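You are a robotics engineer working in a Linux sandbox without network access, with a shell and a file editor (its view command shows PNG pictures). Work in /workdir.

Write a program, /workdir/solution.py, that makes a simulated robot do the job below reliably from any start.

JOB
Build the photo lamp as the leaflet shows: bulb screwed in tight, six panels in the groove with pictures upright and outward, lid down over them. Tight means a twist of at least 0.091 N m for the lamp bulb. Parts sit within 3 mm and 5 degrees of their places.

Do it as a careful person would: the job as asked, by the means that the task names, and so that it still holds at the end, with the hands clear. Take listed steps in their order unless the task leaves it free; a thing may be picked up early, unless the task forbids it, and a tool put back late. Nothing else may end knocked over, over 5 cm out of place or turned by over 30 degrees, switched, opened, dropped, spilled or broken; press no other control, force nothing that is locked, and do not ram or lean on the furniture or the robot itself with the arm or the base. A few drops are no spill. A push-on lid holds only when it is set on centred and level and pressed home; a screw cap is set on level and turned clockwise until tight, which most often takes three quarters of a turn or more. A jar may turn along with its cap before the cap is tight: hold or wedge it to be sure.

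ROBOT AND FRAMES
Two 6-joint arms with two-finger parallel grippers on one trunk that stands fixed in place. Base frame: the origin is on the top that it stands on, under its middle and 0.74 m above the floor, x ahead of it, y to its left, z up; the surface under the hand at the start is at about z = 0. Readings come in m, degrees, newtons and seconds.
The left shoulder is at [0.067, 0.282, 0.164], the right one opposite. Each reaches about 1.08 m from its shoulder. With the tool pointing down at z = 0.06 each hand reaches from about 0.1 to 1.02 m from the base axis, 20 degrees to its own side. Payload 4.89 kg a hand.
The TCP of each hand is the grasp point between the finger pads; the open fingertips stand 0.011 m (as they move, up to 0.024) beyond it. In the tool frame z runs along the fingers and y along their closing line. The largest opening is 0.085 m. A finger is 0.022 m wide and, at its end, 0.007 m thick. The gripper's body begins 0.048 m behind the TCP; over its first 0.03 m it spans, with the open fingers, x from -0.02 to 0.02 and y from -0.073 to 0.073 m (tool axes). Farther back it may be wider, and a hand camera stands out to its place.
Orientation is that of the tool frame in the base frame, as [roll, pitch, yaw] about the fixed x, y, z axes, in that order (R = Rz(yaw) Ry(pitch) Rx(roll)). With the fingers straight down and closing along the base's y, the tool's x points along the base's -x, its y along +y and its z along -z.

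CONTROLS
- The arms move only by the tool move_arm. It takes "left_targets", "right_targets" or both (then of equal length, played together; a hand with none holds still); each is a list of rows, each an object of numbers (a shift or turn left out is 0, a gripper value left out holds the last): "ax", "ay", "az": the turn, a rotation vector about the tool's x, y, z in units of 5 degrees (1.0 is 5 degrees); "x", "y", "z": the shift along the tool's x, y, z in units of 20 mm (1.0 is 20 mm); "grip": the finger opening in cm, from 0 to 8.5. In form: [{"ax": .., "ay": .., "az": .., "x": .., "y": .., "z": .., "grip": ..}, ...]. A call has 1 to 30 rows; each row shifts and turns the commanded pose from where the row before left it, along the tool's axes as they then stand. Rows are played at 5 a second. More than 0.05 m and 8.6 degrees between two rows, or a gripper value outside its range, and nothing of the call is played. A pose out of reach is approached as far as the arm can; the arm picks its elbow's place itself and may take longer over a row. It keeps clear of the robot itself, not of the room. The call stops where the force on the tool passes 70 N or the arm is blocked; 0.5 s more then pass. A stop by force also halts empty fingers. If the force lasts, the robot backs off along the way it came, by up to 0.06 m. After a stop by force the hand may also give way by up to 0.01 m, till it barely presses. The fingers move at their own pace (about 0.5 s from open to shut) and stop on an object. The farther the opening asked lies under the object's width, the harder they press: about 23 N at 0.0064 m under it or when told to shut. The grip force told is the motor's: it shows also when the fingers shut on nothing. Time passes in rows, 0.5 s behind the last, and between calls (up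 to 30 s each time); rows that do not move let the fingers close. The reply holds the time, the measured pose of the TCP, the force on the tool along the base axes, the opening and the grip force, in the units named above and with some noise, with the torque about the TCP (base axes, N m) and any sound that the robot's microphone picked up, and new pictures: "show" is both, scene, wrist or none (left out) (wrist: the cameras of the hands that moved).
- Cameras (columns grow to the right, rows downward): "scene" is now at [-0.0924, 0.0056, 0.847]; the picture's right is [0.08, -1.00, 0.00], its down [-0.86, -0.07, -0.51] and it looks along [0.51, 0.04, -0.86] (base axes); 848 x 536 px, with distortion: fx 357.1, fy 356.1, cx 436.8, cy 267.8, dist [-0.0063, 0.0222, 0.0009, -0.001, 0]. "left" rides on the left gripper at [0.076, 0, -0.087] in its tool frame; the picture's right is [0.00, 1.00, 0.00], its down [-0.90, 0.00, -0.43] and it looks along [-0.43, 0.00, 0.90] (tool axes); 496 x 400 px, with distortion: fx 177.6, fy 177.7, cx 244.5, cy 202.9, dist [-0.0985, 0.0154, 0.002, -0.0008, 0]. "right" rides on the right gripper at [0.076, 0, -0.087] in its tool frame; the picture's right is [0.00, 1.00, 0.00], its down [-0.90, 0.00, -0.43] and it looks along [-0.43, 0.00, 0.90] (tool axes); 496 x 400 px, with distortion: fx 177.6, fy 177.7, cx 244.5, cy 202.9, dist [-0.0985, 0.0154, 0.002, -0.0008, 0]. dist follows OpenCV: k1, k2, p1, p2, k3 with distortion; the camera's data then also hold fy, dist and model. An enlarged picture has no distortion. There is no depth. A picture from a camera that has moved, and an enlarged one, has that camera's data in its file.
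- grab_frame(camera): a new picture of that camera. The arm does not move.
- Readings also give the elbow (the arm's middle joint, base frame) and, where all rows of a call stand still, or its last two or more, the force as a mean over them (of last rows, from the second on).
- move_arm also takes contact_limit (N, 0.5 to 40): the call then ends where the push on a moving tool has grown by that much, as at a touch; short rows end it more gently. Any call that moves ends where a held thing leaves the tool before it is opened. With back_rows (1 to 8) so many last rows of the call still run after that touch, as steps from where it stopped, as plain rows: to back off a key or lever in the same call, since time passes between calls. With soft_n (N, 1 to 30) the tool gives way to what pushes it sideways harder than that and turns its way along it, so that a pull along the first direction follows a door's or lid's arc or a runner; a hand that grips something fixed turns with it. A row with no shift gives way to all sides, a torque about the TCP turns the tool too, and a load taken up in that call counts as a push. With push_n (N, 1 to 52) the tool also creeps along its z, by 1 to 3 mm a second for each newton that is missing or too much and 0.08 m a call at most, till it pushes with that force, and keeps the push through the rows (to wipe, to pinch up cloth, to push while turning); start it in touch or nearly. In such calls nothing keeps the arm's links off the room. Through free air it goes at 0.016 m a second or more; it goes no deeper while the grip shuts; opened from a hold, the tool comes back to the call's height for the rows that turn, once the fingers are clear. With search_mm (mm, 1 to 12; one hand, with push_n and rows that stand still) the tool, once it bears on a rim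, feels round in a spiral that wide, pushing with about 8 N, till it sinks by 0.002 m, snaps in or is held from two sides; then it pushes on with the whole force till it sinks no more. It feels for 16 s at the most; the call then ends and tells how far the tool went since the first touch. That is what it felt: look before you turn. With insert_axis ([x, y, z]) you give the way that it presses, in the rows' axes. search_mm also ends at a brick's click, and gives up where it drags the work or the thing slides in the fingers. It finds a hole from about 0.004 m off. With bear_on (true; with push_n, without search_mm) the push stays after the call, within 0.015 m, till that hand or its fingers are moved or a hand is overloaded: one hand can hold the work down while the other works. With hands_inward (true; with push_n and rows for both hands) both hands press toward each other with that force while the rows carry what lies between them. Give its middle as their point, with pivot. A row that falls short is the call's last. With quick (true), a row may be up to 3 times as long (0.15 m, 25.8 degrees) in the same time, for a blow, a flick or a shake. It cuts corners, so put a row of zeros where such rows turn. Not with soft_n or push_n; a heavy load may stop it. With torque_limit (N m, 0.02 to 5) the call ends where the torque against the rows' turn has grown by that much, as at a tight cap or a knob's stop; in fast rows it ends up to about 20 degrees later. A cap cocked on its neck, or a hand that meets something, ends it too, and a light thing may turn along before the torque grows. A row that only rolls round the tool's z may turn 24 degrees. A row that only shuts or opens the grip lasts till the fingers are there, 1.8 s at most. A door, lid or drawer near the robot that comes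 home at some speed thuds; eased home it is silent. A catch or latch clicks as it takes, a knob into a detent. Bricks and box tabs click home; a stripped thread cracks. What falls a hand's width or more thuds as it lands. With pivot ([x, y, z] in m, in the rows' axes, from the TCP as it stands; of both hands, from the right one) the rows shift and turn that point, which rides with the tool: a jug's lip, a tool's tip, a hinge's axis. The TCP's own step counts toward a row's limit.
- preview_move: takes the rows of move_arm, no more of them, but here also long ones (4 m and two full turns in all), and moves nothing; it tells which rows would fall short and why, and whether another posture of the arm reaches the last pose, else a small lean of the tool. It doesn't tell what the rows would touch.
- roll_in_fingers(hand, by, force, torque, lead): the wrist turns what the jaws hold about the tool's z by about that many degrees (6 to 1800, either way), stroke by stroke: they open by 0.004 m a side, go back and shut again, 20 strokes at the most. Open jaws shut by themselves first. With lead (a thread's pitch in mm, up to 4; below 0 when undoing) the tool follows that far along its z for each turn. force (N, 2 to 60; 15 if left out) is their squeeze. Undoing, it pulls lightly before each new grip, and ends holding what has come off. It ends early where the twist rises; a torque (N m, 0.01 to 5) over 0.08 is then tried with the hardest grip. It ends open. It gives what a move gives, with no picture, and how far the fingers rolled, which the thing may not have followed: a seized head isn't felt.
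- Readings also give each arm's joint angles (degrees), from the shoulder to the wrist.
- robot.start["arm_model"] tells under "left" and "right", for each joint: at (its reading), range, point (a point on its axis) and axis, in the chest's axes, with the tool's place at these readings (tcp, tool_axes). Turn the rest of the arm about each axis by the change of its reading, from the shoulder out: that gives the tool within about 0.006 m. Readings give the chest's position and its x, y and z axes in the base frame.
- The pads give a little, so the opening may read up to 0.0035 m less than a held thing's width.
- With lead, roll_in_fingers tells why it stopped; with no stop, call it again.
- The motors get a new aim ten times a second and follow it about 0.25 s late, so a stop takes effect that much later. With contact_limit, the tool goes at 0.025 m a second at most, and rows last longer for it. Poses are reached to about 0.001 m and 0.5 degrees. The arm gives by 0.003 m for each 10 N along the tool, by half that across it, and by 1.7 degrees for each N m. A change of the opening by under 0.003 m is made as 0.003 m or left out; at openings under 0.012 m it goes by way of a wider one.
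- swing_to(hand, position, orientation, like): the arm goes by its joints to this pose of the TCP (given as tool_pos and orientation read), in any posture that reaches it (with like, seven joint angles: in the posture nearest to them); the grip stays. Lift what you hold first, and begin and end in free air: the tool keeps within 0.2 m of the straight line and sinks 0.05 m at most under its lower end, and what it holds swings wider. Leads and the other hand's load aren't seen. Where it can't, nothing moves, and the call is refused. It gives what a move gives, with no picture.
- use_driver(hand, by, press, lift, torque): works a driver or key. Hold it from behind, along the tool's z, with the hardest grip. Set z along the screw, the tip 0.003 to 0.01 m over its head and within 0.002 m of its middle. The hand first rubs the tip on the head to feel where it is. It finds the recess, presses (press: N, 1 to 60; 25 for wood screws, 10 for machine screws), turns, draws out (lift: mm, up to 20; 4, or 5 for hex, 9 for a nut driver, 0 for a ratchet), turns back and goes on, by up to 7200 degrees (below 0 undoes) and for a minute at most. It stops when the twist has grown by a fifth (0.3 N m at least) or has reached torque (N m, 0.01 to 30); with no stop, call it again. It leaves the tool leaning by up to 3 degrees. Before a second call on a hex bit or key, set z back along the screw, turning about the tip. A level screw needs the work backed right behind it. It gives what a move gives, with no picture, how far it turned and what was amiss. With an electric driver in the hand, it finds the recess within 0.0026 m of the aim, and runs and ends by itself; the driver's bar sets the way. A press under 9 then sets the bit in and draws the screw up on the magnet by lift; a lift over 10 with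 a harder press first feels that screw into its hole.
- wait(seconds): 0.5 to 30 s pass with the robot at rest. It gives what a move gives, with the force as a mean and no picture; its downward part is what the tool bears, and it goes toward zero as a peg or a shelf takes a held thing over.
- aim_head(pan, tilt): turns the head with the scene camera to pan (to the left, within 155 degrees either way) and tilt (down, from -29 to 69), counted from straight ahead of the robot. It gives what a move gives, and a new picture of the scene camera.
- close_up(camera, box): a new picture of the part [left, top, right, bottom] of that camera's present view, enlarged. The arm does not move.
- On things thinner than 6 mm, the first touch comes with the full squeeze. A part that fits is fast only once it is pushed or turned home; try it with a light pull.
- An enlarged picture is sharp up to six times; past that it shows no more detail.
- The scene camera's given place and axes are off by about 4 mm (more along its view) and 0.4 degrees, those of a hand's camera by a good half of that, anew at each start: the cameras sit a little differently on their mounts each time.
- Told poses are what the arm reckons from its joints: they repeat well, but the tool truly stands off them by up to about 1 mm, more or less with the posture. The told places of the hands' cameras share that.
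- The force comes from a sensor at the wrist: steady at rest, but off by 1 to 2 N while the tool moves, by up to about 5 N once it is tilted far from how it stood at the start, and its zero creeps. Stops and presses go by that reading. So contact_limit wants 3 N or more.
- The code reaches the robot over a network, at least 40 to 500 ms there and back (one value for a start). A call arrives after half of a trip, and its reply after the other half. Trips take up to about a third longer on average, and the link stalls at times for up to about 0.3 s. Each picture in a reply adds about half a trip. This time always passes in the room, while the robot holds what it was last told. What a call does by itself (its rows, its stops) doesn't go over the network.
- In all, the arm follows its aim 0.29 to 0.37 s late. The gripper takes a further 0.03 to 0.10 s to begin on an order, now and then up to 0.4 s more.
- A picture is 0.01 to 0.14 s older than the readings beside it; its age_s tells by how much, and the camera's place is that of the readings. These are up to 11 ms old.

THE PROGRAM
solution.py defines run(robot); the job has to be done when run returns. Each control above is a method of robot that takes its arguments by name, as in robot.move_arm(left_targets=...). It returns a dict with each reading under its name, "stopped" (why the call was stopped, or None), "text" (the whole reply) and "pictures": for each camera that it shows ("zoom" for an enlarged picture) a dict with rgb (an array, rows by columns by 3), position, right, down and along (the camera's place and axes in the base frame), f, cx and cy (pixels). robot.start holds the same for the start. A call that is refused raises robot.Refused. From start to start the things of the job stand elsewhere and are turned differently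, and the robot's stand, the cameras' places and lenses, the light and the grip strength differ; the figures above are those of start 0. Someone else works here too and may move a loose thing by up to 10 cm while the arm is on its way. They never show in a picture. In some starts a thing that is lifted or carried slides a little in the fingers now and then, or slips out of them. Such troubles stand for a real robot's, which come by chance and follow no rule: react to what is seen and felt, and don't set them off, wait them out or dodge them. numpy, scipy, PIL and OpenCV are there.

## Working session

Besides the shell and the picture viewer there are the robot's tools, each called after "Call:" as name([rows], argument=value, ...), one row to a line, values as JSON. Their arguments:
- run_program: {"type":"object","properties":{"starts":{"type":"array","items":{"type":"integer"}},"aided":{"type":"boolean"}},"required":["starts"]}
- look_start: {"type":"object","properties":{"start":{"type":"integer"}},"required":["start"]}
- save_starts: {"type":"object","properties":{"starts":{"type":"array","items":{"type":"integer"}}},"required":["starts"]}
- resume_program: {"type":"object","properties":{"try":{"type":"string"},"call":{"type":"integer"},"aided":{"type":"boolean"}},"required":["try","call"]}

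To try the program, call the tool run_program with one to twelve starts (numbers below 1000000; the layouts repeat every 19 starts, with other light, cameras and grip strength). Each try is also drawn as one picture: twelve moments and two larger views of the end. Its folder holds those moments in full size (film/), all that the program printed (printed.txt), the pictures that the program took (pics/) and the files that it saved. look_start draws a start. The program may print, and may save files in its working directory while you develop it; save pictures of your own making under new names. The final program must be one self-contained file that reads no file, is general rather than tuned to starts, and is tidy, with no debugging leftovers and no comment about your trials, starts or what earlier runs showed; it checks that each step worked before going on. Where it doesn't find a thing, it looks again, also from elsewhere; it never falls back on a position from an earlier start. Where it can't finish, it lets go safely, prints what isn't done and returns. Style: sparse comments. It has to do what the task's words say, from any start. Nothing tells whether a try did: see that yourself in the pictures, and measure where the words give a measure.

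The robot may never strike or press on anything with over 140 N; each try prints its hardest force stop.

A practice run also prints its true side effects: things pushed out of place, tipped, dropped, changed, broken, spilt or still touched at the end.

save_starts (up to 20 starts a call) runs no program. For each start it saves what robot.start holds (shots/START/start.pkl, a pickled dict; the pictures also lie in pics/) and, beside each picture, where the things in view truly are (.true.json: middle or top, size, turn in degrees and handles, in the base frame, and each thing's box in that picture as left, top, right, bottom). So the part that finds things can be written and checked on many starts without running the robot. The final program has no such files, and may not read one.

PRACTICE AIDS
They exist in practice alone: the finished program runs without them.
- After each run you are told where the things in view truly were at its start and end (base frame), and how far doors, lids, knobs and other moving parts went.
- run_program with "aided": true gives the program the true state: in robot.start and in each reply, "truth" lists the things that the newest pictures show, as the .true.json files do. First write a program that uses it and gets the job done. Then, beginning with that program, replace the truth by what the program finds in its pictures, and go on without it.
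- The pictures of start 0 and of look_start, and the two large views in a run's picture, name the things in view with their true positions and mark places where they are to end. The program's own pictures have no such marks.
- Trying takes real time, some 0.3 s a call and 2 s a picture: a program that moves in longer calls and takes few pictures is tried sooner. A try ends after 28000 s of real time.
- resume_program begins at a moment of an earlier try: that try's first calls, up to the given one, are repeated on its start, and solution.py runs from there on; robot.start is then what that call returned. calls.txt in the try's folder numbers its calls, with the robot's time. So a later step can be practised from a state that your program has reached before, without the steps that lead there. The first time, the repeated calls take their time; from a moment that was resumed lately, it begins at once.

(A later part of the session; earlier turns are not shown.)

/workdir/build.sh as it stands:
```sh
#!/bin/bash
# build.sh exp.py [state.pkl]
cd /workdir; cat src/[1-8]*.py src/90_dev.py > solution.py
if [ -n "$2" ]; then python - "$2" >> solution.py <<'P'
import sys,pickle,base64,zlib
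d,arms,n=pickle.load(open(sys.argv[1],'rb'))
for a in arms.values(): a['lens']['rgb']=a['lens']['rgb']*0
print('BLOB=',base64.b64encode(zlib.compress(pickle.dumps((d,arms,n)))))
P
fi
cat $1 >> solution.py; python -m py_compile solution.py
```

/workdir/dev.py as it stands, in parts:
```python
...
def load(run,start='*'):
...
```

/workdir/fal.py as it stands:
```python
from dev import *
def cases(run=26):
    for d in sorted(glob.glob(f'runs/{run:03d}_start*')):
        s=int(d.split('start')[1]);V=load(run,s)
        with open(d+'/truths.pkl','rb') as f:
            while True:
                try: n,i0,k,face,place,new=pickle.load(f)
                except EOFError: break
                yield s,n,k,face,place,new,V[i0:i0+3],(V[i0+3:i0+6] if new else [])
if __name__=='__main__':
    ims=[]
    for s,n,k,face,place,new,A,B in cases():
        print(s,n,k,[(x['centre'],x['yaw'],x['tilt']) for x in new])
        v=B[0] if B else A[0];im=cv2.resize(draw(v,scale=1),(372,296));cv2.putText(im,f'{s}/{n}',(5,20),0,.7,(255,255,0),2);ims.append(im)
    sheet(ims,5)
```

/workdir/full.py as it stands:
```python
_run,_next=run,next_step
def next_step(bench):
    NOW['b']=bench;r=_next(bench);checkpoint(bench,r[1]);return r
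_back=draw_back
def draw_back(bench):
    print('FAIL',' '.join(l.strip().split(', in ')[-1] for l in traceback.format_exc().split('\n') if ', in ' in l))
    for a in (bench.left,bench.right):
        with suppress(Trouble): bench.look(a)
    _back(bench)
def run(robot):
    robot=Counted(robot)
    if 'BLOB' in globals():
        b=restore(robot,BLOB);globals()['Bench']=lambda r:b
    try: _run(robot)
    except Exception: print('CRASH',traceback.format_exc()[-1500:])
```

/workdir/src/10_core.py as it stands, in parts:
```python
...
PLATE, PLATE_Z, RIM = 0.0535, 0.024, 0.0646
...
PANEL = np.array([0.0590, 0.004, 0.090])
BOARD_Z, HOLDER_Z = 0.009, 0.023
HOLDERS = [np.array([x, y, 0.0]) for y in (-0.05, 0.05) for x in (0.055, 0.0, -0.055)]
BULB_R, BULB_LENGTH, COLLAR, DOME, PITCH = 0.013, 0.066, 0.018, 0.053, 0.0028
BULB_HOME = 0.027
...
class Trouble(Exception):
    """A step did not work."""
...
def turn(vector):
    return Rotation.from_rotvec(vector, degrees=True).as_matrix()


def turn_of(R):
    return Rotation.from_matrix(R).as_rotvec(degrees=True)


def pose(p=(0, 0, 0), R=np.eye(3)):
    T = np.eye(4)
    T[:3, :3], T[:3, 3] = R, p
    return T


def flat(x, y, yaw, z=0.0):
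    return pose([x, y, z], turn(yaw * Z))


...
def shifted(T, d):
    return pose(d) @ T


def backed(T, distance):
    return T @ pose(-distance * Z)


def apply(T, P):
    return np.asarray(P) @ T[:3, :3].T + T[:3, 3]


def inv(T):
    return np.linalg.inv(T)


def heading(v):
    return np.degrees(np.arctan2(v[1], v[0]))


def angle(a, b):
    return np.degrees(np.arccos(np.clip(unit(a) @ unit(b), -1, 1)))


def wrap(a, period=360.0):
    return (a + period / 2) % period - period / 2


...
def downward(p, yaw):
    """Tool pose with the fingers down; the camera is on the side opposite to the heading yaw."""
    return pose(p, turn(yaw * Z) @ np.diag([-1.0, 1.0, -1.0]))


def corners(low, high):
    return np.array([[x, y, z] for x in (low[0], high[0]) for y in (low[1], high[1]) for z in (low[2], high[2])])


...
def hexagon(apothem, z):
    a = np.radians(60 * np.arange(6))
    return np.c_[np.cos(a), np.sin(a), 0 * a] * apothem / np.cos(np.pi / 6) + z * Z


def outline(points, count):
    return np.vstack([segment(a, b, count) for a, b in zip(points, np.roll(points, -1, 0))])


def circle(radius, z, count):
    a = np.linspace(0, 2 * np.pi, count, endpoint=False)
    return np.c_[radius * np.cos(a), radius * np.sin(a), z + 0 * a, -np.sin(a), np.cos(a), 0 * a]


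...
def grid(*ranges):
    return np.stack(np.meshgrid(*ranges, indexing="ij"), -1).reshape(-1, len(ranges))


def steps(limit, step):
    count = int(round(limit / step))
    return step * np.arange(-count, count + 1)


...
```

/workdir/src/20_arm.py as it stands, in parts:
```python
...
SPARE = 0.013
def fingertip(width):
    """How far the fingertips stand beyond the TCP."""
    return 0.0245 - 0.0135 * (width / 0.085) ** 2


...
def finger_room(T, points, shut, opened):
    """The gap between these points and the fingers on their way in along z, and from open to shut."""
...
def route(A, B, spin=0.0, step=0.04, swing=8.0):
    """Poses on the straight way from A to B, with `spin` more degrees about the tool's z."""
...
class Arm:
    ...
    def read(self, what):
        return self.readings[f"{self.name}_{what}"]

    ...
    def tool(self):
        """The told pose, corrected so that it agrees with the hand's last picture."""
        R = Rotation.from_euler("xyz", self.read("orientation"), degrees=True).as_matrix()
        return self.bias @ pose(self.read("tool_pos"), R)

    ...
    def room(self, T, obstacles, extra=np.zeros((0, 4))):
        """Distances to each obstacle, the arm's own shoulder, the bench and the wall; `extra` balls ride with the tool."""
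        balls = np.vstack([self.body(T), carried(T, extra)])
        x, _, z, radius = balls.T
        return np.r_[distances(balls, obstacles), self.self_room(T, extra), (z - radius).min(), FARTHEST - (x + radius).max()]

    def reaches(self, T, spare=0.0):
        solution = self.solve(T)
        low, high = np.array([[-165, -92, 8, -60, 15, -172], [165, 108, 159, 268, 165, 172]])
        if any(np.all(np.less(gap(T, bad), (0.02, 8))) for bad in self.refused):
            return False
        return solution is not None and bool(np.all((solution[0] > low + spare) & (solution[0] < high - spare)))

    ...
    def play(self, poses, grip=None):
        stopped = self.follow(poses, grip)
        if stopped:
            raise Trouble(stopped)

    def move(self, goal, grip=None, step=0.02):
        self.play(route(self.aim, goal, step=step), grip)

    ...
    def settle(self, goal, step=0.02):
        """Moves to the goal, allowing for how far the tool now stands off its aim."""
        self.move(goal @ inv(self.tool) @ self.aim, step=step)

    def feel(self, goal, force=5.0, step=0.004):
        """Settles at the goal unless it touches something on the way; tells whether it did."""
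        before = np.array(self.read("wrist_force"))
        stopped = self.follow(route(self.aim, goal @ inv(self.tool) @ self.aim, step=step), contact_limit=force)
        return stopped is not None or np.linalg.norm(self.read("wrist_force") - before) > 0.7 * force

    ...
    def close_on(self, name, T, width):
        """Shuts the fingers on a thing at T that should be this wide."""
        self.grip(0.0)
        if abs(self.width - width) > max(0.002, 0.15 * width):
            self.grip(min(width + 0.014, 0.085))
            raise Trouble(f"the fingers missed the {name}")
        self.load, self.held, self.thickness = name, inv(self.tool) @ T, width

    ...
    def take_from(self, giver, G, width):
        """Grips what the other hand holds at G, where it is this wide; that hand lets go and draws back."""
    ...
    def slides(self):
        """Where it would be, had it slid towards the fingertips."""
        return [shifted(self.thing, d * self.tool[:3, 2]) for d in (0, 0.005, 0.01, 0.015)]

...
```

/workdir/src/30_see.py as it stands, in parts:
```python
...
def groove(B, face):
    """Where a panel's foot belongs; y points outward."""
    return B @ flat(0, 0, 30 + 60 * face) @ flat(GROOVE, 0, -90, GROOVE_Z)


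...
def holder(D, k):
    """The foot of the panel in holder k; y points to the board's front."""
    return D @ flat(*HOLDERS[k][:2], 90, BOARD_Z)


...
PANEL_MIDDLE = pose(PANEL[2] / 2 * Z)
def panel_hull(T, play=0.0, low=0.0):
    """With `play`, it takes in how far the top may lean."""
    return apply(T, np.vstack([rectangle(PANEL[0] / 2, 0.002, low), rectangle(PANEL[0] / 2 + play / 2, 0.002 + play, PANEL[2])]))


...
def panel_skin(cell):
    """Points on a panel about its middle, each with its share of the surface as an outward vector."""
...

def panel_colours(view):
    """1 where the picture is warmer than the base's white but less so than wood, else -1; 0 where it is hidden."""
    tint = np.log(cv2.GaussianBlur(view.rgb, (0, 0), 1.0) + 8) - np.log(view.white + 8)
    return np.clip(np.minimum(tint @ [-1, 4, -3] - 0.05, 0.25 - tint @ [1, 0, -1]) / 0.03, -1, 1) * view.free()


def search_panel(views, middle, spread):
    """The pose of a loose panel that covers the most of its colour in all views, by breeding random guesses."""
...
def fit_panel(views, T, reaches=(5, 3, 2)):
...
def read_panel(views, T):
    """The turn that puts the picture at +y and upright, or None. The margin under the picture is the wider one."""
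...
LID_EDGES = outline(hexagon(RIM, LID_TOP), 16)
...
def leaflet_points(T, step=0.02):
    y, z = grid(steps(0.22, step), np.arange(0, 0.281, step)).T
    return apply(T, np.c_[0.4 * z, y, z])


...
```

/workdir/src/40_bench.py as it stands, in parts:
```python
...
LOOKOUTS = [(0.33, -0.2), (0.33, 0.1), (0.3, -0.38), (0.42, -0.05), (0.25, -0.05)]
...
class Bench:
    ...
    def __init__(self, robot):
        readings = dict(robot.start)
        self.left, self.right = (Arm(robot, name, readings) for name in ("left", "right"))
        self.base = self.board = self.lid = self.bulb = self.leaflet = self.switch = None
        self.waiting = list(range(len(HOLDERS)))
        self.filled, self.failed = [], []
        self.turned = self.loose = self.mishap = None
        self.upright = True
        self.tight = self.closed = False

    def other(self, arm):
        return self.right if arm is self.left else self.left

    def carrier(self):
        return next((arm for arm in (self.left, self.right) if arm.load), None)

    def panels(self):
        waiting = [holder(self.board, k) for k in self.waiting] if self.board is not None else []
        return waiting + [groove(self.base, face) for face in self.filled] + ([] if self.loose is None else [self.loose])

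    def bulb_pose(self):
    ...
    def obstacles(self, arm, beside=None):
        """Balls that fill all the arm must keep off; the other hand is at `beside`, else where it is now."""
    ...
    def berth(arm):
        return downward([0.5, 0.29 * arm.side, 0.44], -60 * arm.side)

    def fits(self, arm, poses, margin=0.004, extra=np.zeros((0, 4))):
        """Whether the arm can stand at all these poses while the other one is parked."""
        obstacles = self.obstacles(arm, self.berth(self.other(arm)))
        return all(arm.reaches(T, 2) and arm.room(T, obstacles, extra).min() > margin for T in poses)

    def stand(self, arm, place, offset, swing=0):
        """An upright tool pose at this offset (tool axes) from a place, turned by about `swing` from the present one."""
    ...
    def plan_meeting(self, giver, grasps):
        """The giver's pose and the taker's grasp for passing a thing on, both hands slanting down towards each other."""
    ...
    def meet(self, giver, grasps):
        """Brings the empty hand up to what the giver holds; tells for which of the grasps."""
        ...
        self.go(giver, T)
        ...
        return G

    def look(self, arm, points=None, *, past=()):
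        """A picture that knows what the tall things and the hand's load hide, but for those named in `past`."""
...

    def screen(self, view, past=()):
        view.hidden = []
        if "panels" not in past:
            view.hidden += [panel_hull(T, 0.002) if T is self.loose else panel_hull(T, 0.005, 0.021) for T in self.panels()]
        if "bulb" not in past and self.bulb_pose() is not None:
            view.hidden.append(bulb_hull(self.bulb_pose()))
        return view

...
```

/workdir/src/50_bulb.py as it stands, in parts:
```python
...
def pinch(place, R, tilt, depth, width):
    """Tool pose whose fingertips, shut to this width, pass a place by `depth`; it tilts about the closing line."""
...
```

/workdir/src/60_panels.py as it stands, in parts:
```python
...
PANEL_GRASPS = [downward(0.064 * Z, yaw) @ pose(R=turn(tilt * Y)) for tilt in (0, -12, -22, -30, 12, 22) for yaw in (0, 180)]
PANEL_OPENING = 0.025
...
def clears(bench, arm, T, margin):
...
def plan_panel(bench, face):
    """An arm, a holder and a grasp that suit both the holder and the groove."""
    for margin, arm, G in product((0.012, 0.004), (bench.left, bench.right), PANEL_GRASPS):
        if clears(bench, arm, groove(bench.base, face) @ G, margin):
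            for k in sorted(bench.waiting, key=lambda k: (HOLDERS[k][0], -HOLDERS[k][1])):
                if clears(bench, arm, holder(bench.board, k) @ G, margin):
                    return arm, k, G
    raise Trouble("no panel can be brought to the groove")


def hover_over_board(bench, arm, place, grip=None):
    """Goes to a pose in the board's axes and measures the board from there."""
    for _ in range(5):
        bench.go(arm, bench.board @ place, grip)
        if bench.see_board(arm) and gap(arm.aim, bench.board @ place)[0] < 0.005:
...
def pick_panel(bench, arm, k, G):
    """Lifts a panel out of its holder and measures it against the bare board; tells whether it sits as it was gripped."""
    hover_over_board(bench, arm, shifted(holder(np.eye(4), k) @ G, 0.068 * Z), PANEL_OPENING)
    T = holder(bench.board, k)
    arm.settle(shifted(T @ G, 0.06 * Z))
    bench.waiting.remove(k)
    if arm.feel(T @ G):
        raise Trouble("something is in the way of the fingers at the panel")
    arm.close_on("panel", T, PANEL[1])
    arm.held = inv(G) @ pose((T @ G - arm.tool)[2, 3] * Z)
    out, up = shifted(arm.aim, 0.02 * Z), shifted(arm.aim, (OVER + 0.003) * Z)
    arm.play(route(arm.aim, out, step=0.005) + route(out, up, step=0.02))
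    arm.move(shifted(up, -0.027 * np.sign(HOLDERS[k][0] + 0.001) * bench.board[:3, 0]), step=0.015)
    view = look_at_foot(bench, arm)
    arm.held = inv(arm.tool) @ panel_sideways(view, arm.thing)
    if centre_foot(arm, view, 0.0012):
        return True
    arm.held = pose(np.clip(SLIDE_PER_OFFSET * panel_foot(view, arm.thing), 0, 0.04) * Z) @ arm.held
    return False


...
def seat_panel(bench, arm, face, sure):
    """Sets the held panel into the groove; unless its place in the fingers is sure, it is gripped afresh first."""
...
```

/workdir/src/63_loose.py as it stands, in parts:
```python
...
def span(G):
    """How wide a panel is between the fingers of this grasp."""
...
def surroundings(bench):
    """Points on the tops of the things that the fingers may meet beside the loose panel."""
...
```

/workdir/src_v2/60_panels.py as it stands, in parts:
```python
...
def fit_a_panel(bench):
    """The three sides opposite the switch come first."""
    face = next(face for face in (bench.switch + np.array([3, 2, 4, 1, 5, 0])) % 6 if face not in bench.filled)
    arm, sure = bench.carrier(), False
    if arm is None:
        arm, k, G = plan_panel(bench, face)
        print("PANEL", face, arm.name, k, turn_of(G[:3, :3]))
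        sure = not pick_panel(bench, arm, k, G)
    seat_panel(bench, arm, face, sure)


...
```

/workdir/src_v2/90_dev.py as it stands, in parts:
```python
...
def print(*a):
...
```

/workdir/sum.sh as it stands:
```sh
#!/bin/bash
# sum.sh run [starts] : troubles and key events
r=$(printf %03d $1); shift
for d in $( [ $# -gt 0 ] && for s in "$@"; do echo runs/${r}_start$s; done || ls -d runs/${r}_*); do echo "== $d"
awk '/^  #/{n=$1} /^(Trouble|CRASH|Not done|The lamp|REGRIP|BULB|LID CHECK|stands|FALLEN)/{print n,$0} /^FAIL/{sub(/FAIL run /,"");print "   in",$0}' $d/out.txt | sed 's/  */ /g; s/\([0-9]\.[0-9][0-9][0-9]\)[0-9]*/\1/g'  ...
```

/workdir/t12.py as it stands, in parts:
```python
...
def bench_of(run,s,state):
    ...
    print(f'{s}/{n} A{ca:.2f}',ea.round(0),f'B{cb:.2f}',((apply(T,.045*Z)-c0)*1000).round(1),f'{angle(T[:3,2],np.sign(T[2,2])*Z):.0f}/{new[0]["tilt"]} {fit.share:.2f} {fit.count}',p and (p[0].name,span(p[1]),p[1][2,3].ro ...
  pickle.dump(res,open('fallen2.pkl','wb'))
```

```bash
cd /workdir && cat > t13.py <<'E'
from t12 import *
res=pickle.load(open('fallen2.pkl','rb'))
def why(b,a,g):
    if not a.reaches(g,2): return 'reach'
    ob=b.obstacles(a,b.berth(b.other(a)));r=a.room(g,ob);i=r.argmin()
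    if r[i]>.004: return 'ok'
    if i>=len(ob): return ['self','bench','wall'][i-len(ob)]+'%.3f'%r[i]
    body=a.body(g);j=(np.linalg.norm(body[:,:3]-ob[i,:3],axis=1)-body[:,3]).argmin()
    return f'{r[i]:.3f} ob{ob[i].round(3)} r{body[j,3]}'
for s,n,k,face,place,new,A,B in cases():
    if (s,n) not in ((5,0),(0,2),(1,2),(7,2),(1,0)): continue
    b=bench_of(26,s,B[0].state);b.loose=res[s,n];b.tight=True;b.turned=1000
    pts=surroundings(b);GS=[G for G in PANEL_GRASPS+SIDE_GRASPS+FOOT_GRASPS if (b.loose@G)[2,2]<-.7]
    ok=[b.loose@G for G in GS if finger_room(backed(b.loose@G,SIDE_DEPTH*(span(G)>.01)),pts,span(G),span(G)+SPARE)>-.001]
    print(s,n,apply(b.loose,.045*Z).round(3),b.loose[:3,1],b.loose[:3,2],len(GS),len(ok))
    for g in ok[::max(1,len(ok)//5)][:6]: print('   ',g[:3,3].round(3),g[:3,2].round(2),g[:3,0].round(1),'L',why(b,b.left,g),'R',why(b,b.right,g))
E
python t13.py
```

```text
0 2 [0.245 0.208 0.053] [-0.6906  0.71    0.1375] [ 0.1036 -0.0911  0.9904] 26 8
    [0.239 0.215 0.064] [ 0.42 -0.44 -0.8 ] [-0.6  0.6 -0.6] L reach R -0.035 ob[0.05  0.282 0.279 0.06 ] r0.05
    [0.241 0.213 0.077] [ 0.42 -0.44 -0.8 ] [-0.6  0.6 -0.6] L reach R -0.033 ob[0.05  0.282 0.279 0.06 ] r0.05
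    [0.242 0.212 0.091] [ 0.42 -0.44 -0.8 ] [-0.6  0.6 -0.6] L reach R -0.028 ob[0.046 0.282 0.318 0.06 ] r0.05
    [0.243 0.211 0.101] [ 0.42 -0.44 -0.8 ] [-0.6  0.6 -0.6] L reach R -0.028 ob[0.046 0.282 0.318 0.06 ] r0.05
    [0.239 0.215 0.064] [ 0.42 -0.44 -0.8 ] [ 0.6 -0.6  0.6] L reach R -0.035 ob[0.05  0.282 0.279 0.06 ] r0.05
    [0.241 0.213 0.077] [ 0.42 -0.44 -0.8 ] [ 0.6 -0.6  0.6] L reach R -0.033 ob[0.05  0.282 0.279 0.06 ] r0.05
1 0 [0.139 0.078 0.015] [-0.2899  0.0363  0.9564] [-0.9561  0.0334 -0.2911] 70 70
    [0.137 0.079 0.024] [ 0.29 -0.04 -0.96] [ 1.  -0.   0.3] L ok R -0.055 ob[0.    0.    0.246 0.045] r0.05
    [0.133 0.079 0.024] [ 0.53 -0.04 -0.85] [ 0.8 -0.   0.5] L -0.004 ob[0.    0.    0.215 0.045] r0.05 R -0.078 ob[0.    0.    0.215 0.045] r0.05
    [0.139 0.079 0.026] [ 0.03 -0.03 -1.  ] [ 1. -0.  0.] L 0.003 ob[0.242 0.08  0.097 0.004] r0.028 R -0.003 ob[0.    0.    0.277 0.045] r0.05
    [0.142 0.079 0.027] [-0.23 -0.01 -0.97] [-1.   0.   0.2] L ok R ok
    [0.146 0.079 0.028] [-0.47 -0.   -0.88] [-0.9  0.   0.5] L -0.001 ob[0.184 0.004 0.097 0.004] r0.022 R -0.001 ob[0.184 0.004 0.097 0.004] r0.022
1 2 [ 0.231 -0.013  0.05 ] [ 0.9439 -0.0319 -0.3286] [-0.3276  0.0313 -0.9443] 40 14
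    [ 0.222 -0.013  0.06 ] [ 0.65 -0.01 -0.76] [-0.8  0.  -0.7] L -0.036 ob[0.    0.    0.246 0.045] r0.05 R -0.030 ob[0.    0.    0.246 0.045] r0.05
    [ 0.214 -0.012  0.035] [ 0.65 -0.01 -0.76] [-0.8  0.  -0.7] L -0.044 ob[0.    0.    0.215 0.045] r0.05 R -0.039 ob[0.    0.    0.215 0.045] r0.05
    [ 0.222 -0.013  0.06 ] [ 0.65 -0.01 -0.76] [ 0.8 -0.   0.7] L -0.036 ob[0.    0.    0.246 0.045] r0.05 R -0.030 ob[0.    0.    0.246 0.045] r0.05
    [ 0.214 -0.012  0.035] [ 0.65 -0.01 -0.76] [ 0.8 -0.   0.7] L -0.044 ob[0.    0.    0.215 0.045] r0.05 R -0.039 ob[0.    0.    0.215 0.045] r0.05
    [ 0.22  -0.013  0.051] [ 0.44 -0.   -0.9 ] [-0.9  0.  -0.4] L ok R ok
    [ 0.212 -0.012  0.028] [ 0.44 -0.   -0.9 ] [-0.9  0.  -0.4] L -0.001 ob[0.    0.    0.246 0.045] r0.05 R ok
5 0 [0.137 0.225 0.014] [-0.289   0.0352  0.9567] [-0.9571  0.0085 -0.2895] 70 64
    [0.135 0.226 0.024] [ 0.29 -0.04 -0.96] [ 1.  -0.   0.3] L reach R -0.078 ob[0.062 0.261 0.164 0.075] r0.045
    [0.099 0.226 0.013] [ 0.29 -0.04 -0.96] [ 1.  -0.   0.3] L reach R -0.089 ob[0.062 0.261 0.164 0.075] r0.045
    [0.167 0.226 0.035] [ 0.53 -0.04 -0.85] [0.8 0.  0.5] L reach R -0.082 ob[0.062 0.261 0.164 0.075] r0.045
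    [0.106 0.226 0.016] [ 0.53 -0.04 -0.85] [-0.8 -0.  -0.5] L reach R -0.069 ob[0.062 0.261 0.164 0.075] r0.045
    [0.153 0.226 0.031] [-0.23 -0.03 -0.97] [ 1.  -0.  -0.2] L reach R -0.021 ob[0.239 0.23  0.097 0.004] r0.028
    [0.157 0.226 0.031] [-0.47 -0.02 -0.88] [ 0.9 -0.  -0.5] L -0.019 ob[0.239 0.23  0.097 0.004] r0.028 R -0.019 ob[0.239 0.23  0.097 0.004] r0.028
7 2 [0.341 0.128 0.038] [-0.0452  0.9113  0.4093] [-0.999  -0.0429 -0.0149] 0 0
```

```bash
cd /workdir && cat > src/63_loose.py <<'E'
# ---------------------------------------------------------------- panels that have come loose

def side_grasp(face, along, tilt, flip):
    """Tool pose across a panel's width, coming from one of its faces."""
    return pinch(along * Z, np.c_[-flip * face * Z, flip * X, -face * Y], tilt, SIDE_DEPTH, PANEL[0])


SIDE_DEPTH = 0.008
SIDE_GRASPS = [side_grasp(face, along, tilt, flip) for tilt in (0, 15, -15, 30, -30, 45, -45)
               for along in (0.045, 0.032, 0.058, 0.018, 0.072, 0.008, 0.082) for face in (1, -1) for flip in (face, -face)]
FOOT_GRASPS = [pose(PANEL[2] * Z, turn(180 * Y)) @ G for G in PANEL_GRASPS]


def span(G):
    """How wide a panel is between the fingers of this grasp."""
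    return PANEL[np.abs(G[:2, 1]).argmax()]


def middle_of(T):
    return (T @ PANEL_MIDDLE)[:3, 3]


def skin_of(T):
    return apply(T @ PANEL_MIDDLE, panel_skin(0.005)[:, :3])


def look_round(bench, place, offset, spread):
    """Pictures of a place on the bench from up to three sides."""
    arms = (bench.left, bench.right)
    arm = next((arm for arm in arms if bench.fits(arm, [downward(place + 0.3 * Z, 0)])), arms[int(place[1] < 0)])
    views = []
    for swing in (0, 120, 120):
        with suppress(Blocked):
            bench.go(arm, bench.stand(arm, place, offset, swing), 0.085)
            views.append(bench.look(arm, place + corners([-spread, -spread, 0], [spread, spread, 0.07])))
            views[-1].hidden.append(leaflet_points(bench.leaflet))
    return views


def spot_panel(bench, views, place):
    """Finds a loose panel in these pictures and measures it from nearby; tells whether there was one."""
    cover, T = search_panel(views, place, 0.17)
    print("search", place, len(views), cover, middle_of(T))
    if cover < 0.08:
        return False
    for view in views:
        view.hidden.append(panel_hull(T, 0.004))
    place = middle_of(T) * [1, 1, 0]
    views = look_round(bench, place, [0.04, 0, -0.19], 0.064)
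    if len(views) > 1:
        cover, T = search_panel(views, place, 0.024)
        T, fit = fit_panel(views, T)
        print("LOOSE", cover, middle_of(T), T[:3, 1], T[:3, 2], fit.share, fit.count)
        if cover > 0.1 and fit.share > 0.5 and fit.count > 35:
            T = shifted(T, -min(skin_of(T)[:, 2].min(), 0) * Z)
            righting = read_panel(views, T)
            bench.loose.append((T, False) if righting is None else (T @ righting, True))
    return True


def locate_loose(bench):
    """Looks for the panels that are in no holder and no groove, first where things went wrong."""
    places = [middle_of(T) for T, _ in bench.loose] + [bench.mishap, bench.board[:3, 3], bench.base[:3, 3], *LOOKOUTS]
    bench.loose = []
    for place in (np.array([x, y, 0.0]) for x, y, *_ in places):
        views = look_round(bench, place, [0, 0, -0.3], 0.2)
        for _ in range(3):
            if len(views) < 2 or not spot_panel(bench, views, place):
                break
            if len(bench.panels()) == 6:
                return


def surroundings(bench, panel):
    """Points on the tops of the things that the fingers may meet beside this panel."""
    board = [grid(steps(0.075, 0.003), steps(0.098, 0.003), [BOARD_Z])]
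    board += [grid(steps(0.009, 0.003), steps(0.036, 0.003), [HOLDER_Z]) + h for h in HOLDERS]
    base = [outline(hexagon(r, PLATE_Z), 30)[:, :3] for r in np.arange(RIM, 0.01, -0.003)]
    base += [circle(BULB_R, z, 20)[:, :3] for z in np.arange(PLATE_Z, BULB_HOME + BULB_LENGTH, 0.004)]
    parts = [apply(bench.board, np.vstack(board)), apply(bench.base, np.vstack(base)), leaflet_points(bench.leaflet, 0.008),
             grid(steps(0.12, 0.004), steps(0.12, 0.004), [0.0]) + middle_of(panel) * [1, 1, 0]]
    parts += [skin_of(T) for T in bench.panels() if T is not panel]
    if bench.lid is not None:
        parts.append(apply(bench.lid, LID_EDGES[:, :3]))
    points = np.vstack(parts)
    return points[np.linalg.norm(points - middle_of(panel), axis=1) < 0.15]


def seating_grasps(bench, arm, face):
    return [G for G in PANEL_GRASPS if clears(bench, arm, groove(bench.base, face) @ G, 0.006)]


def loose_grasps(T):
    """Tool poses with their spans. Side grasps also come as for the panel rolled level about its lower long edge."""
    grasps = [(T @ G, span(G)) for G in PANEL_GRASPS + SIDE_GRASPS + FOOT_GRASPS]
    roll, edge = wrap(heading(T[2, 1::-1] * [1, -1]), 180), pose(-np.sign(T[2, 0]) * PANEL[0] / 2 * X)
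    if 3 < abs(roll) < 30:
        grasps += [(T @ edge @ flat(0, 0, roll) @ inv(edge) @ G, PANEL[0]) for G in SIDE_GRASPS]
    return [(grasp, width) for grasp, width in grasps if grasp[2, 2] < -0.7]


def plan_loose(bench, T, points, seaters):
    """An arm, a grasp and its span, or None. A hand that takes the panel by its sides passes it to one of the seaters."""
    for margin, (grasp, width) in product((0.0015, -0.001), loose_grasps(T)):
        by_sides = width == PANEL[0]
        if finger_room(backed(grasp, SIDE_DEPTH * by_sides), points, width, width + SPARE) > margin:
            for arm in map(bench.other, seaters) if by_sides else seaters:
                if bench.fits(arm, [grasp, backed(grasp, 0.06), shifted(grasp, 0.06 * Z), shifted(grasp, 0.135 * Z)]):
                    return arm, grasp, width
    return None


def pick_loose(bench, T, arm, grasp, width):
    """The fingers go down till they touch what the panel lies on, and rise by as much as they lengthen in shutting."""
    bench.go(arm, shifted(backed(grasp, 0.06), 0.03 * Z), width + SPARE)
    arm.settle(backed(grasp, 0.06))
    arm.refused.append(grasp)
    if arm.feel(backed(grasp, 0.015), 4.0):
        raise Trouble("something is in the way of the fingers at the panel")
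    if arm.feel(backed(grasp, -0.002), 4.0, 0.0015):
        arm.move(backed(arm.aim, fingertip(width) - fingertip(width + SPARE)))
    print("loose grasp", (inv(grasp) @ arm.tool)[:3, 3] * 1000, arm.read("wrist_force"))
    arm.close_on("panel", T, width)
    arm.refused.pop()
    arm.held = shifted(arm.held, -middle_of(arm.held)[1] * Y)
    bench.loose = [item for item in bench.loose if item[0] is not T]
    out = shifted(arm.aim, 0.025 * Z)
    arm.play(route(arm.aim, out, step=0.004) + route(out, shifted(out, 0.11 * Z), step=0.015))


def drag_loose(bench, T, seaters):
    """Sets the shut fingers on a panel that can't be gripped and draws it towards open space; tells whether it could."""
    points, skin = surroundings(bench, T), skin_of(T)
    tops = points[points[:, 2] > 0.003]

    def openness(way):
        return sum(np.minimum(cdist(skin[::7, :2] + share * way[:2], tops[:, :2]).min(1, initial=1), 0.02).mean() for share in (0.3, 1))

    ways = sorted((0.045 * turn(yaw * Z) @ X for yaw in range(0, 360, 20)), key=openness, reverse=True)[:6]
    ways.sort(key=lambda way: plan_loose(bench, shifted(T, way), points, seaters) is None)
    spot = middle_of(T) + PANEL[1] / 2 * Z if abs(T[2, 1]) > 0.75 else skin[skin[:, 2] > skin[:, 2].max() - 0.004].mean(0)
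    for way, tilt, arm, yaw in product(ways, (0, 15, -15, 30, -30), (bench.left, bench.right), range(0, 360, 30)):
        first = pinch(spot, downward(spot, yaw)[:3, :3], tilt, 0.0, 0.0)
        path = [shifted(first, share * way + height * Z) for share, height in ((0, 0.08), (0, 0), (0.5, 0), (1, 0), (1, 0.08))]
        if all(finger_room(P, points, 0.0, 0.0) > 0.002 for P in path) and bench.fits(arm, path):
            print("DRAG", arm.name, way, tilt, yaw)
            bench.go(arm, path[0], 0.0)
            if arm.feel(shifted(first, 0.008 * Z), 4.0) or not arm.feel(shifted(first, -0.006 * Z), 4.0, 0.0015):
                raise Trouble("the loose panel is not where it was")
            arm.move(shifted(arm.aim, -0.0015 * Z))
            arm.feel(shifted(arm.tool, way), 10.0, 0.003)
            arm.move(shifted(arm.aim, 0.08 * Z))
            return True
    return False


def fetch_loose(bench, face):
    """Picks up a loose panel if it can. One that is hemmed in waits for the board to be empty, unless it is on the base."""
    seaters = [arm for arm in (bench.left, bench.right) if seating_grasps(bench, arm, face)]
    for _ in range(4):
        locate_loose(bench)
        for T, known in bench.loose:
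            plan = plan_loose(bench, T, surroundings(bench, T), seaters)
            if plan:
                print("PLAN", plan[0].name, plan[2], (inv(T) @ plan[1])[:3, 3], plan[1][:3, 2], known)
                bench.picture_known = known
                return pick_loose(bench, T, *plan)
        urgent = [T for T, _ in bench.loose
                  if not bench.waiting or cdist(skin_of(T), [bench.base[:3, 3] + (PLATE_Z + 0.01) * Z]).min() < RIM]
        if not any(drag_loose(bench, T, seaters) for T in urgent):
            return


def see_held_panel(bench, arm, watchers):
    views = [bench.look(watcher, np.vstack([panel_hull(T, 0.008) for T in arm.slides()]), past=("load", "panels", "bulb"))
             for watcher in watchers]
    T, fit = max((fit_panel(views, T, (8, 4, 2)) for T in arm.slides()), key=lambda result: result[1].count)
    print("held loose", (inv(arm.thing) @ T)[:3, 3] * 1000, turn_of((inv(arm.thing) @ T)[:3, :3]), fit.share, fit.count)
    if fit.share > 0.45:
        arm.held = inv(arm.tool) @ T
    return views


def read_held_panel(bench, arm):
    """Shows the faces to the other hand's camera till it is clear where the picture and its top are."""
    shows = [backed(side_grasp(face, 0.045, tilt, flip), 0.03) for tilt in (40, 15) for flip in (1, -1) for face in (1, -1)]
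    for G in sorted(shows, key=lambda G: (arm.held @ G)[2, 2] > 0.1):
        with suppress(Blocked):
            bench.meet(arm, [G])
            righting = read_panel(see_held_panel(bench, arm, [bench.other(arm)]), arm.thing)
            if righting is not None:
                arm.held, bench.picture_known = arm.held @ righting, True
                return
    raise Trouble("can't make out the panel's picture")


def pass_panel(bench, giver, face):
    """From its sides the other hand takes the panel by the top, or else by the foot; from an end by the sides."""
    taker = bench.other(giver)
    grasps = seating_grasps(bench, taker, face) + FOOT_GRASPS[:2] if giver.thickness == PANEL[0] else SIDE_GRASPS[:4]
    G = bench.meet(giver, grasps)
    print("PASS", taker.name, G[:3, 3], G[:3, 2])
    see_held_panel(bench, giver, (giver, taker))
    taker.take_from(giver, G, span(G))
    return taker


def fit_a_panel(bench):
    """The three sides opposite the switch come first."""
    face = next(face for face in (bench.switch + np.array([3, 2, 4, 1, 5, 0])) % 6 if face not in bench.filled)
    if bench.carrier() is None and len(bench.filled) + len(bench.waiting) < 6:
        fetch_loose(bench, face)
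    arm = bench.carrier()
    if arm is None:
        arm, k, G = plan_panel(bench, face)
        print("PANEL", face, arm.name, k, turn_of(G[:3, :3]))
        bench.picture_known = True
        return seat_panel(bench, arm, face, pick_panel(bench, arm, k, G))
    if not bench.picture_known:
        read_held_panel(bench, arm)
    for _ in range(5):
        if arm.thickness == PANEL[1] and arm.held[2, 2] < 0 and clears(bench, arm, groove(bench.base, face) @ inv(arm.held), 0.002):
            return seat_panel(bench, arm, face, False)
        arm = pass_panel(bench, arm, face)
    raise Trouble("can't get hold of the panel by its top")


E
python - <<'E'
def sub(path,old,new,cnt=1):
    s=open(path).read();assert s.count(old)>=1,(path,old);open(path,'w').write(s.replace(old,new) if cnt==0 else s.replace(old,new,cnt))
sub('src/40_bench.py','''        self.turned = self.loose = self.mishap = None
        self.upright = True
''','''        self.turned = self.mishap = None
        self.picture_known = True
''')
sub('src/40_bench.py','self.filled, self.failed = [], []','self.filled, self.loose, self.failed = [], [], []')
sub('src/40_bench.py','''    def panels(self):
        waiting = [holder(self.board, k) for k in self.waiting] if self.board is not None else []
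        return waiting + [groove(self.base, face) for face in self.filled] + ([] if self.loose is None else [self.loose])
''','''    def standing(self):
        waiting = [holder(self.board, k) for k in self.waiting] if self.board is not None else []
        return waiting + [groove(self.base, face) for face in self.filled]

    def panels(self):
        return self.standing() + [T for T, _ in self.loose]
''')
sub('src/40_bench.py','''[panel_hull(T, 0.002) if T is self.loose else panel_hull(T, 0.005, 0.021) for T in self.panels()]''','''[panel_hull(T, 0.005, 0.021) for T in self.standing()] + [panel_hull(T, 0.002) for T, _ in self.loose]''')
sub('src/60_panels.py','''    """An arm, a holder and a grasp that suit both the holder and the groove."""
    for margin, arm, G in product((0.012, 0.004), (bench.left, bench.right), PANEL_GRASPS):
        if clears(bench, arm, groove(bench.base, face) @ G, margin):
            for k in sorted(bench.waiting, key=lambda k: (HOLDERS[k][0], -HOLDERS[k][1])):
                if clears(bench, arm, holder(bench.board, k) @ G, margin):
                    return arm, k, G
    raise Trouble("no panel can be brought to the groove")''','''    """An arm, a holder and a grasp that suit both the holder and the groove."""
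    def hindered(k):
        grasp = holder(bench.board, k) @ PANEL_GRASPS[0]
        return bench.failed.count(k) + any(finger_room(grasp, skin_of(T), 0.0, PANEL_OPENING) < 0.002 for T, _ in bench.loose)

    order = sorted(bench.waiting, key=lambda k: (HOLDERS[k][0], -HOLDERS[k][1]))
    for holders in ([k for k in order if not hindered(k)], order):
        for margin, arm, G in product((0.012, 0.004), (bench.left, bench.right), PANEL_GRASPS):
            if clears(bench, arm, groove(bench.base, face) @ G, margin):
                for k in holders:
                    if clears(bench, arm, holder(bench.board, k) @ G, margin):
                        return arm, k, G
    raise Trouble("no panel can be brought to the groove")''')
sub('src/60_panels.py','''    bench.waiting.remove(k)
    if arm.feel(T @ G):
        raise Trouble("something is in the way of the fingers at the panel")
''','''    touched = arm.feel(T @ G)
    if not touched or k in bench.failed:
        bench.waiting.remove(k)
    if touched:
        bench.failed.append(k)
        raise Trouble("something is in the way of the fingers at the panel")
''')
s=open('src/63_loose.py').read()
a=s.index('def middle_of');b=s.index('def look_round');part=s[a:b];s=s[:a]+s[b:]
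open('src/63_loose.py','w').write(s)
sub('src/30_see.py','def panel_colours(',part+'def panel_colours(')
E
cat > t13.py <<'E'
from t12 import *
res=pickle.load(open('fallen2.pkl','rb'))
class Stop(Exception): pass
def go(*a): raise Stop
for s,n,k,face,place,new,A,B in cases():
    b=bench_of(26,s,B[0].state);T=res[s,n];T=shifted(T,-min(skin_of(T)[:,2].min(),0)*Z);b.loose=[(T,False)];b.tight=True;b.turned=1000;b.go=go
    fc=next(f for f in (b.switch+np.array([3,2,4,1,5,0]))%6 if f not in b.filled)
    out=[]
    for empty in (0,1):
        if empty: b.waiting=[]
        seaters=[a for a in (b.left,b.right) if seating_grasps(b,a,fc)]
        p=plan_loose(b,T,surroundings(b,T),seaters)
        out.append(p and (p[0].name,p[2],round(angle(p[1][:3,2],-Z))))
        if p: break
    if not p:
        t=time.time()
        try: out.append(drag_loose(b,T,seaters))
        except Stop: out.append(round(time.time()-t,1))
    elif p[2]>.01:
        a=p[0];a.load='panel';a.held=inv(p[1])@T;a.thickness=p[2];b.loose=[]
        for flip in (np.eye(4),pose(.09*Z,turn(180*Y))):
            a.held=a.held@flip
            try: out.append(b.plan_meeting(a,seating_grasps(b,b.other(a),fc)+FOOT_GRASPS[:2])[1][2,3].round(3))
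            except Blocked: out.append('NO')
    print(s,n,out)
E
python t13.py
```

```text
0 0 [('right', 0.059, 15), 0.064, 0.026]
0 2 [None, ('left', 0.004, 8)]
1 0 [('left', 0.059, 17), 0.064, 0.064]
1 2 [None, ('right', 0.059, 26), 0.064, 0.026]
1 4 [('right', 0.059, 16), 0.064, 0.064]
DRAG left [-0.045  0.     0.   ] 0 0
12 0 [None, None, 0.1]
12 2 [('left', 0.004, 4)]
12 4 [('left', 0.004, 2)]
13 0 [('right', 0.059, 5), 0.064, 0.026]
13 2 [None, ('right', 0.059, 30), 0.026, 0.064]
13 4 [('left', 0.004, 3)]
16 0 [('right', 0.059, 1), 0.064, 0.064]
16 2 [('left', 0.004, 2)]
DRAG left [-0.0423 -0.0154  0.    ] 0 0
16 4 [None, None, 0.1]
3 0 [('right', 0.059, 0), 0.064, 0.064]
DRAG left [-0.045  0.     0.   ] 0 30
3 2 [None, None, 0.2]
3 4 [('right', 0.059, 5), 0.064, 0.064]
5 0 [None, ('left', 0.059, 13), 0.064, 0.026]
5 2 [('right', 0.059, 9), 0.064, 0.064]
5 4 [('left', 0.059, 34), 0.026, 0.064]
7 0 [('right', 0.059, 16), 0.064, 0.064]
DRAG left [0.045 0.    0.   ] 0 0
7 2 [None, None, 0.0]
7 4 [('right', 0.059, 11), 0.064, 0.064]
```

```bash
cd /workdir && cat > drop.py <<'E'
DROP={'left':None,'done':set()};WHAT={'panel':(0,2,4)}
_send=Arm.send
def send(self,rows,**o):
    b=NOW.get('b')
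    if self.load in WHAT and any(len(r)>1 for r in rows):
        n=len(b.filled) if self.load=='panel' else 0;key=(self.load,n)
        if n in WHAT[self.load] and key not in DROP['done']:
            if DROP['left'] is None:
                DROP['rng']=DROP.get('rng') or np.random.default_rng(int(self.robot.start['pictures']['scene']['rgb'].sum())%100000)
                DROP['left']=DROP['rng'].integers(7,38)
            if DROP['left']<len(rows):
                i=DROP['left'];DROP['left']=None;DROP['done'].add(key)
                rows=[dict(r) for r in rows[:i+2]]+[{},{},{}];rows[i]['grip']=100*self.width+.8;rows[-1]['grip']=0
                _send(self,rows);_send(self,[{'grip':0}]);print('FALLEN',key,self.tool[:3,3]);return 'dropped'
            DROP['left']-=len(rows)
    return _send(self,rows,**o)
Arm.send=send
E
cat full.py >> drop.py; ./build.sh drop.py; sed -i 's/|stands|FALLEN)/|FALLEN|LOOSE|PLAN|DRAG|PASS)/' sum.sh
```

```text
(no output)
```

Call:
run_program(starts=[3,5,12,13])

```text
start 3: the program ran to its end; ended at 1099 s after 588 calls; force stops 0; side effects: none; picture: runs/028_start3/film.png
truly, at the start (base frame, m): photo lamp base middle [0.299, -0.077, 0.02], turned -79.0 degrees; photo panel middle [0.217, 0.176, 0.054], turned -87.0 degrees; photo panel middle [0.27, 0.18, 0.054], turned -87.0 degrees; photo panel middle [0.327, 0.183, 0.054], turned -87.0 degrees; photo panel middle [0.223, 0.076, 0.054], turned -87.0 degrees; photo panel middle [0.276, 0.08, 0.054], turned -87.0 degrees; photo panel middle [0.333, 0.083, 0.054], turned -87.0 degrees; photo lamp lid middle [0.322, -0.426, 0.026], turned 25.0 degrees; lamp bulb middle [0.34, -0.248, 0.022], turned -125.0 degrees; photo lamp leaflet middle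 [0.559, -0.203, 0.133], turned -90.0 degrees; panel board middle [0.273, 0.13, 0.012], turned -87.0 degrees; lid board middle [0.3, -0.325, 0.012], turned -93.0 degrees
truly, at the end (base frame, m): photo lamp base middle [0.299, -0.076, 0.02], turned -73.0 degrees; photo panel middle [0.354, -0.061, 0.057], turned 107.0 degrees; photo panel middle [0.312, -0.022, 0.057], turned 167.0 degrees; photo panel middle [0.258, -0.038, 0.057], turned -133.0 degrees; photo panel middle [0.34, -0.115, 0.057], turned 47.0 degrees; photo panel middle [0.286, -0.131, 0.057], turned -14.0 degrees; photo panel middle [0.246, -0.093, 0.057], turned -73.0 degrees; photo lamp lid middle [0.3, -0.076, 0.111], turned 47.0 degrees; lamp bulb middle [0.299, -0.076, 0.06], turned 136.0 degrees; photo lamp leaflet middle [0.559, -0.203, 0.133], turned -90.0 degrees

start 5: the program ran to its end; ended at 3416 s after 1870 calls; force stops 0; side effects: none; picture: runs/028_start5/film.png
truly, at the start (base frame, m): photo lamp base middle [0.284, -0.032, 0.02], turned -21.0 degrees; photo panel middle [0.187, 0.225, 0.054], turned -90.0 degrees; photo panel middle [0.24, 0.225, 0.054], turned -90.0 degrees; photo panel middle [0.297, 0.225, 0.054], turned -90.0 degrees; photo panel middle [0.187, 0.125, 0.054], turned -90.0 degrees; photo panel middle [0.24, 0.125, 0.054], turned -90.0 degrees; photo panel middle [0.297, 0.125, 0.054], turned -90.0 degrees; photo lamp lid middle [0.283, -0.308, 0.026], turned -21.0 degrees; lamp bulb middle [0.222, -0.172, 0.022], turned -7.0 degrees; photo lamp leaflet middle [0.508, -0.052, 0.133], turned -87.0 degrees; lid board middle [0.24, -0.27, 0.012], turned -90.0 degrees; panel board middle [0.24, 0.175, 0.012], turned -90.0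 degrees; folded cleaning cloth middle [0.89, 0.36, 0.13], turned 180.0 degrees
truly, at the end (base frame, m): photo lamp base middle [0.283, -0.032, 0.02], turned -26.0 degrees; photo panel middle [0.315, -0.079, 0.057], turned 34.0 degrees; photo panel middle [0.251, 0.014, 0.057], turned -146.0 degrees; photo panel middle [0.259, -0.083, 0.057], turned -26.0 degrees; photo panel middle [0.308, 0.018, 0.057], turned 154.0 degrees; photo panel middle [0.339, -0.028, 0.057], turned 95.0 degrees; photo panel middle [0.228, -0.037, 0.057], turned -86.0 degrees; photo lamp lid middle [0.284, -0.032, 0.111], turned -26.0 degrees; photo lamp leaflet middle [0.508, -0.052, 0.133], turned -87.0 degrees

start 12: the program ran to its end; ended at 1210 s after 566 calls; force stops 0; side effects: none; picture: runs/028_start12/film.png
truly, at the start (base frame, m): photo lamp base middle [0.318, -0.009, 0.02], turned -17.0 degrees; photo panel middle [0.24, 0.277, 0.054], turned -94.0 degrees; photo panel middle [0.293, 0.273, 0.054], turned -94.0 degrees; photo panel middle [0.35, 0.269, 0.054], turned -94.0 degrees; photo panel middle [0.233, 0.177, 0.054], turned -94.0 degrees; photo panel middle [0.286, 0.173, 0.054], turned -94.0 degrees; photo panel middle [0.343, 0.169, 0.054], turned -94.0 degrees; photo lamp lid middle [0.345, -0.327, 0.024], turned 83.0 degrees; lamp bulb middle [0.297, -0.212, 0.022], turned -64.0 degrees; photo lamp leaflet middle [0.551, -0.058, 0.133], turned -91.0 degrees; folded cleaning cloth middle [0.94, 0.41, 0.13], turned 180.0 degrees
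truly, at the end (base frame, m): photo lamp base middle [0.318, -0.008, 0.02], turned -17.0 degrees; photo panel middle [0.333, 0.046, 0.057], turned 163.0 degrees; photo panel middle [0.28, 0.033, 0.057], turned -137.0 degrees; photo panel middle [0.263, -0.021, 0.057], turned -77.0 degrees; photo panel middle [0.372, 0.005, 0.057], turned 103.0 degrees; photo panel middle [0.357, -0.048, 0.057], turned 43.0 degrees; photo panel middle [0.302, -0.062, 0.057], turned -17.0 degrees; photo lamp lid middle [0.317, -0.008, 0.111], turned 104.0 degrees; lamp bulb middle [0.318, -0.008, 0.06], turned 33.0 degrees; photo lamp leaflet middle [0.551, -0.058, 0.133], turned -91.0 degrees

start 13: the program ran to its end; ended at 494 s after 271 calls; force stops 0; side effects: none; picture: runs/028_start13/film.png
truly, at the start (base frame, m): photo lamp base middle [0.326, -0.046, 0.02], turned 3.0 degrees; photo panel middle [0.219, 0.213, 0.054], turned -86.0 degrees; photo panel middle [0.272, 0.216, 0.054], turned -86.0 degrees; photo panel middle [0.329, 0.22, 0.054], turned -86.0 degrees; photo panel middle [0.225, 0.113, 0.054], turned -86.0 degrees; photo panel middle [0.278, 0.117, 0.054], turned -86.0 degrees; photo panel middle [0.335, 0.12, 0.054], turned -86.0 degrees; photo lamp lid middle [0.305, -0.343, 0.026], turned -162.0 degrees; lamp bulb middle [0.276, -0.243, 0.022], turned -65.0 degrees; photo lamp leaflet middle [0.583, 0.005, 0.133], turned -88.0 degrees; lid board middle [0.28, -0.278, 0.012], turned -77.0 degrees; panel board middle [0.275, 0.167, 0.012], turned -86.0 degrees; folded cleaning cloth middle [0.94, 0.36, 0.13], turned 180.0 degrees
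truly, at the end (base frame, m): photo lamp base middle [0.325, -0.045, 0.02], turned 3.0 degrees; photo panel middle [0.333, 0.371, 0.002], turned -176.0 degrees; photo panel middle [0.272, 0.216, 0.054], turned -86.0 degrees; photo panel middle [0.329, 0.22, 0.054], turned -86.0 degrees; photo panel middle [0.225, 0.113, 0.054], turned -86.0 degrees; photo panel middle [0.278, 0.117, 0.054], turned -86.0 degrees; photo panel middle [0.335, 0.12, 0.054], turned -86.0 degrees; photo lamp lid middle [0.305, -0.343, 0.026], turned -162.0 degrees; lamp bulb middle [0.325, -0.045, 0.06], turned 123.0 degrees
```

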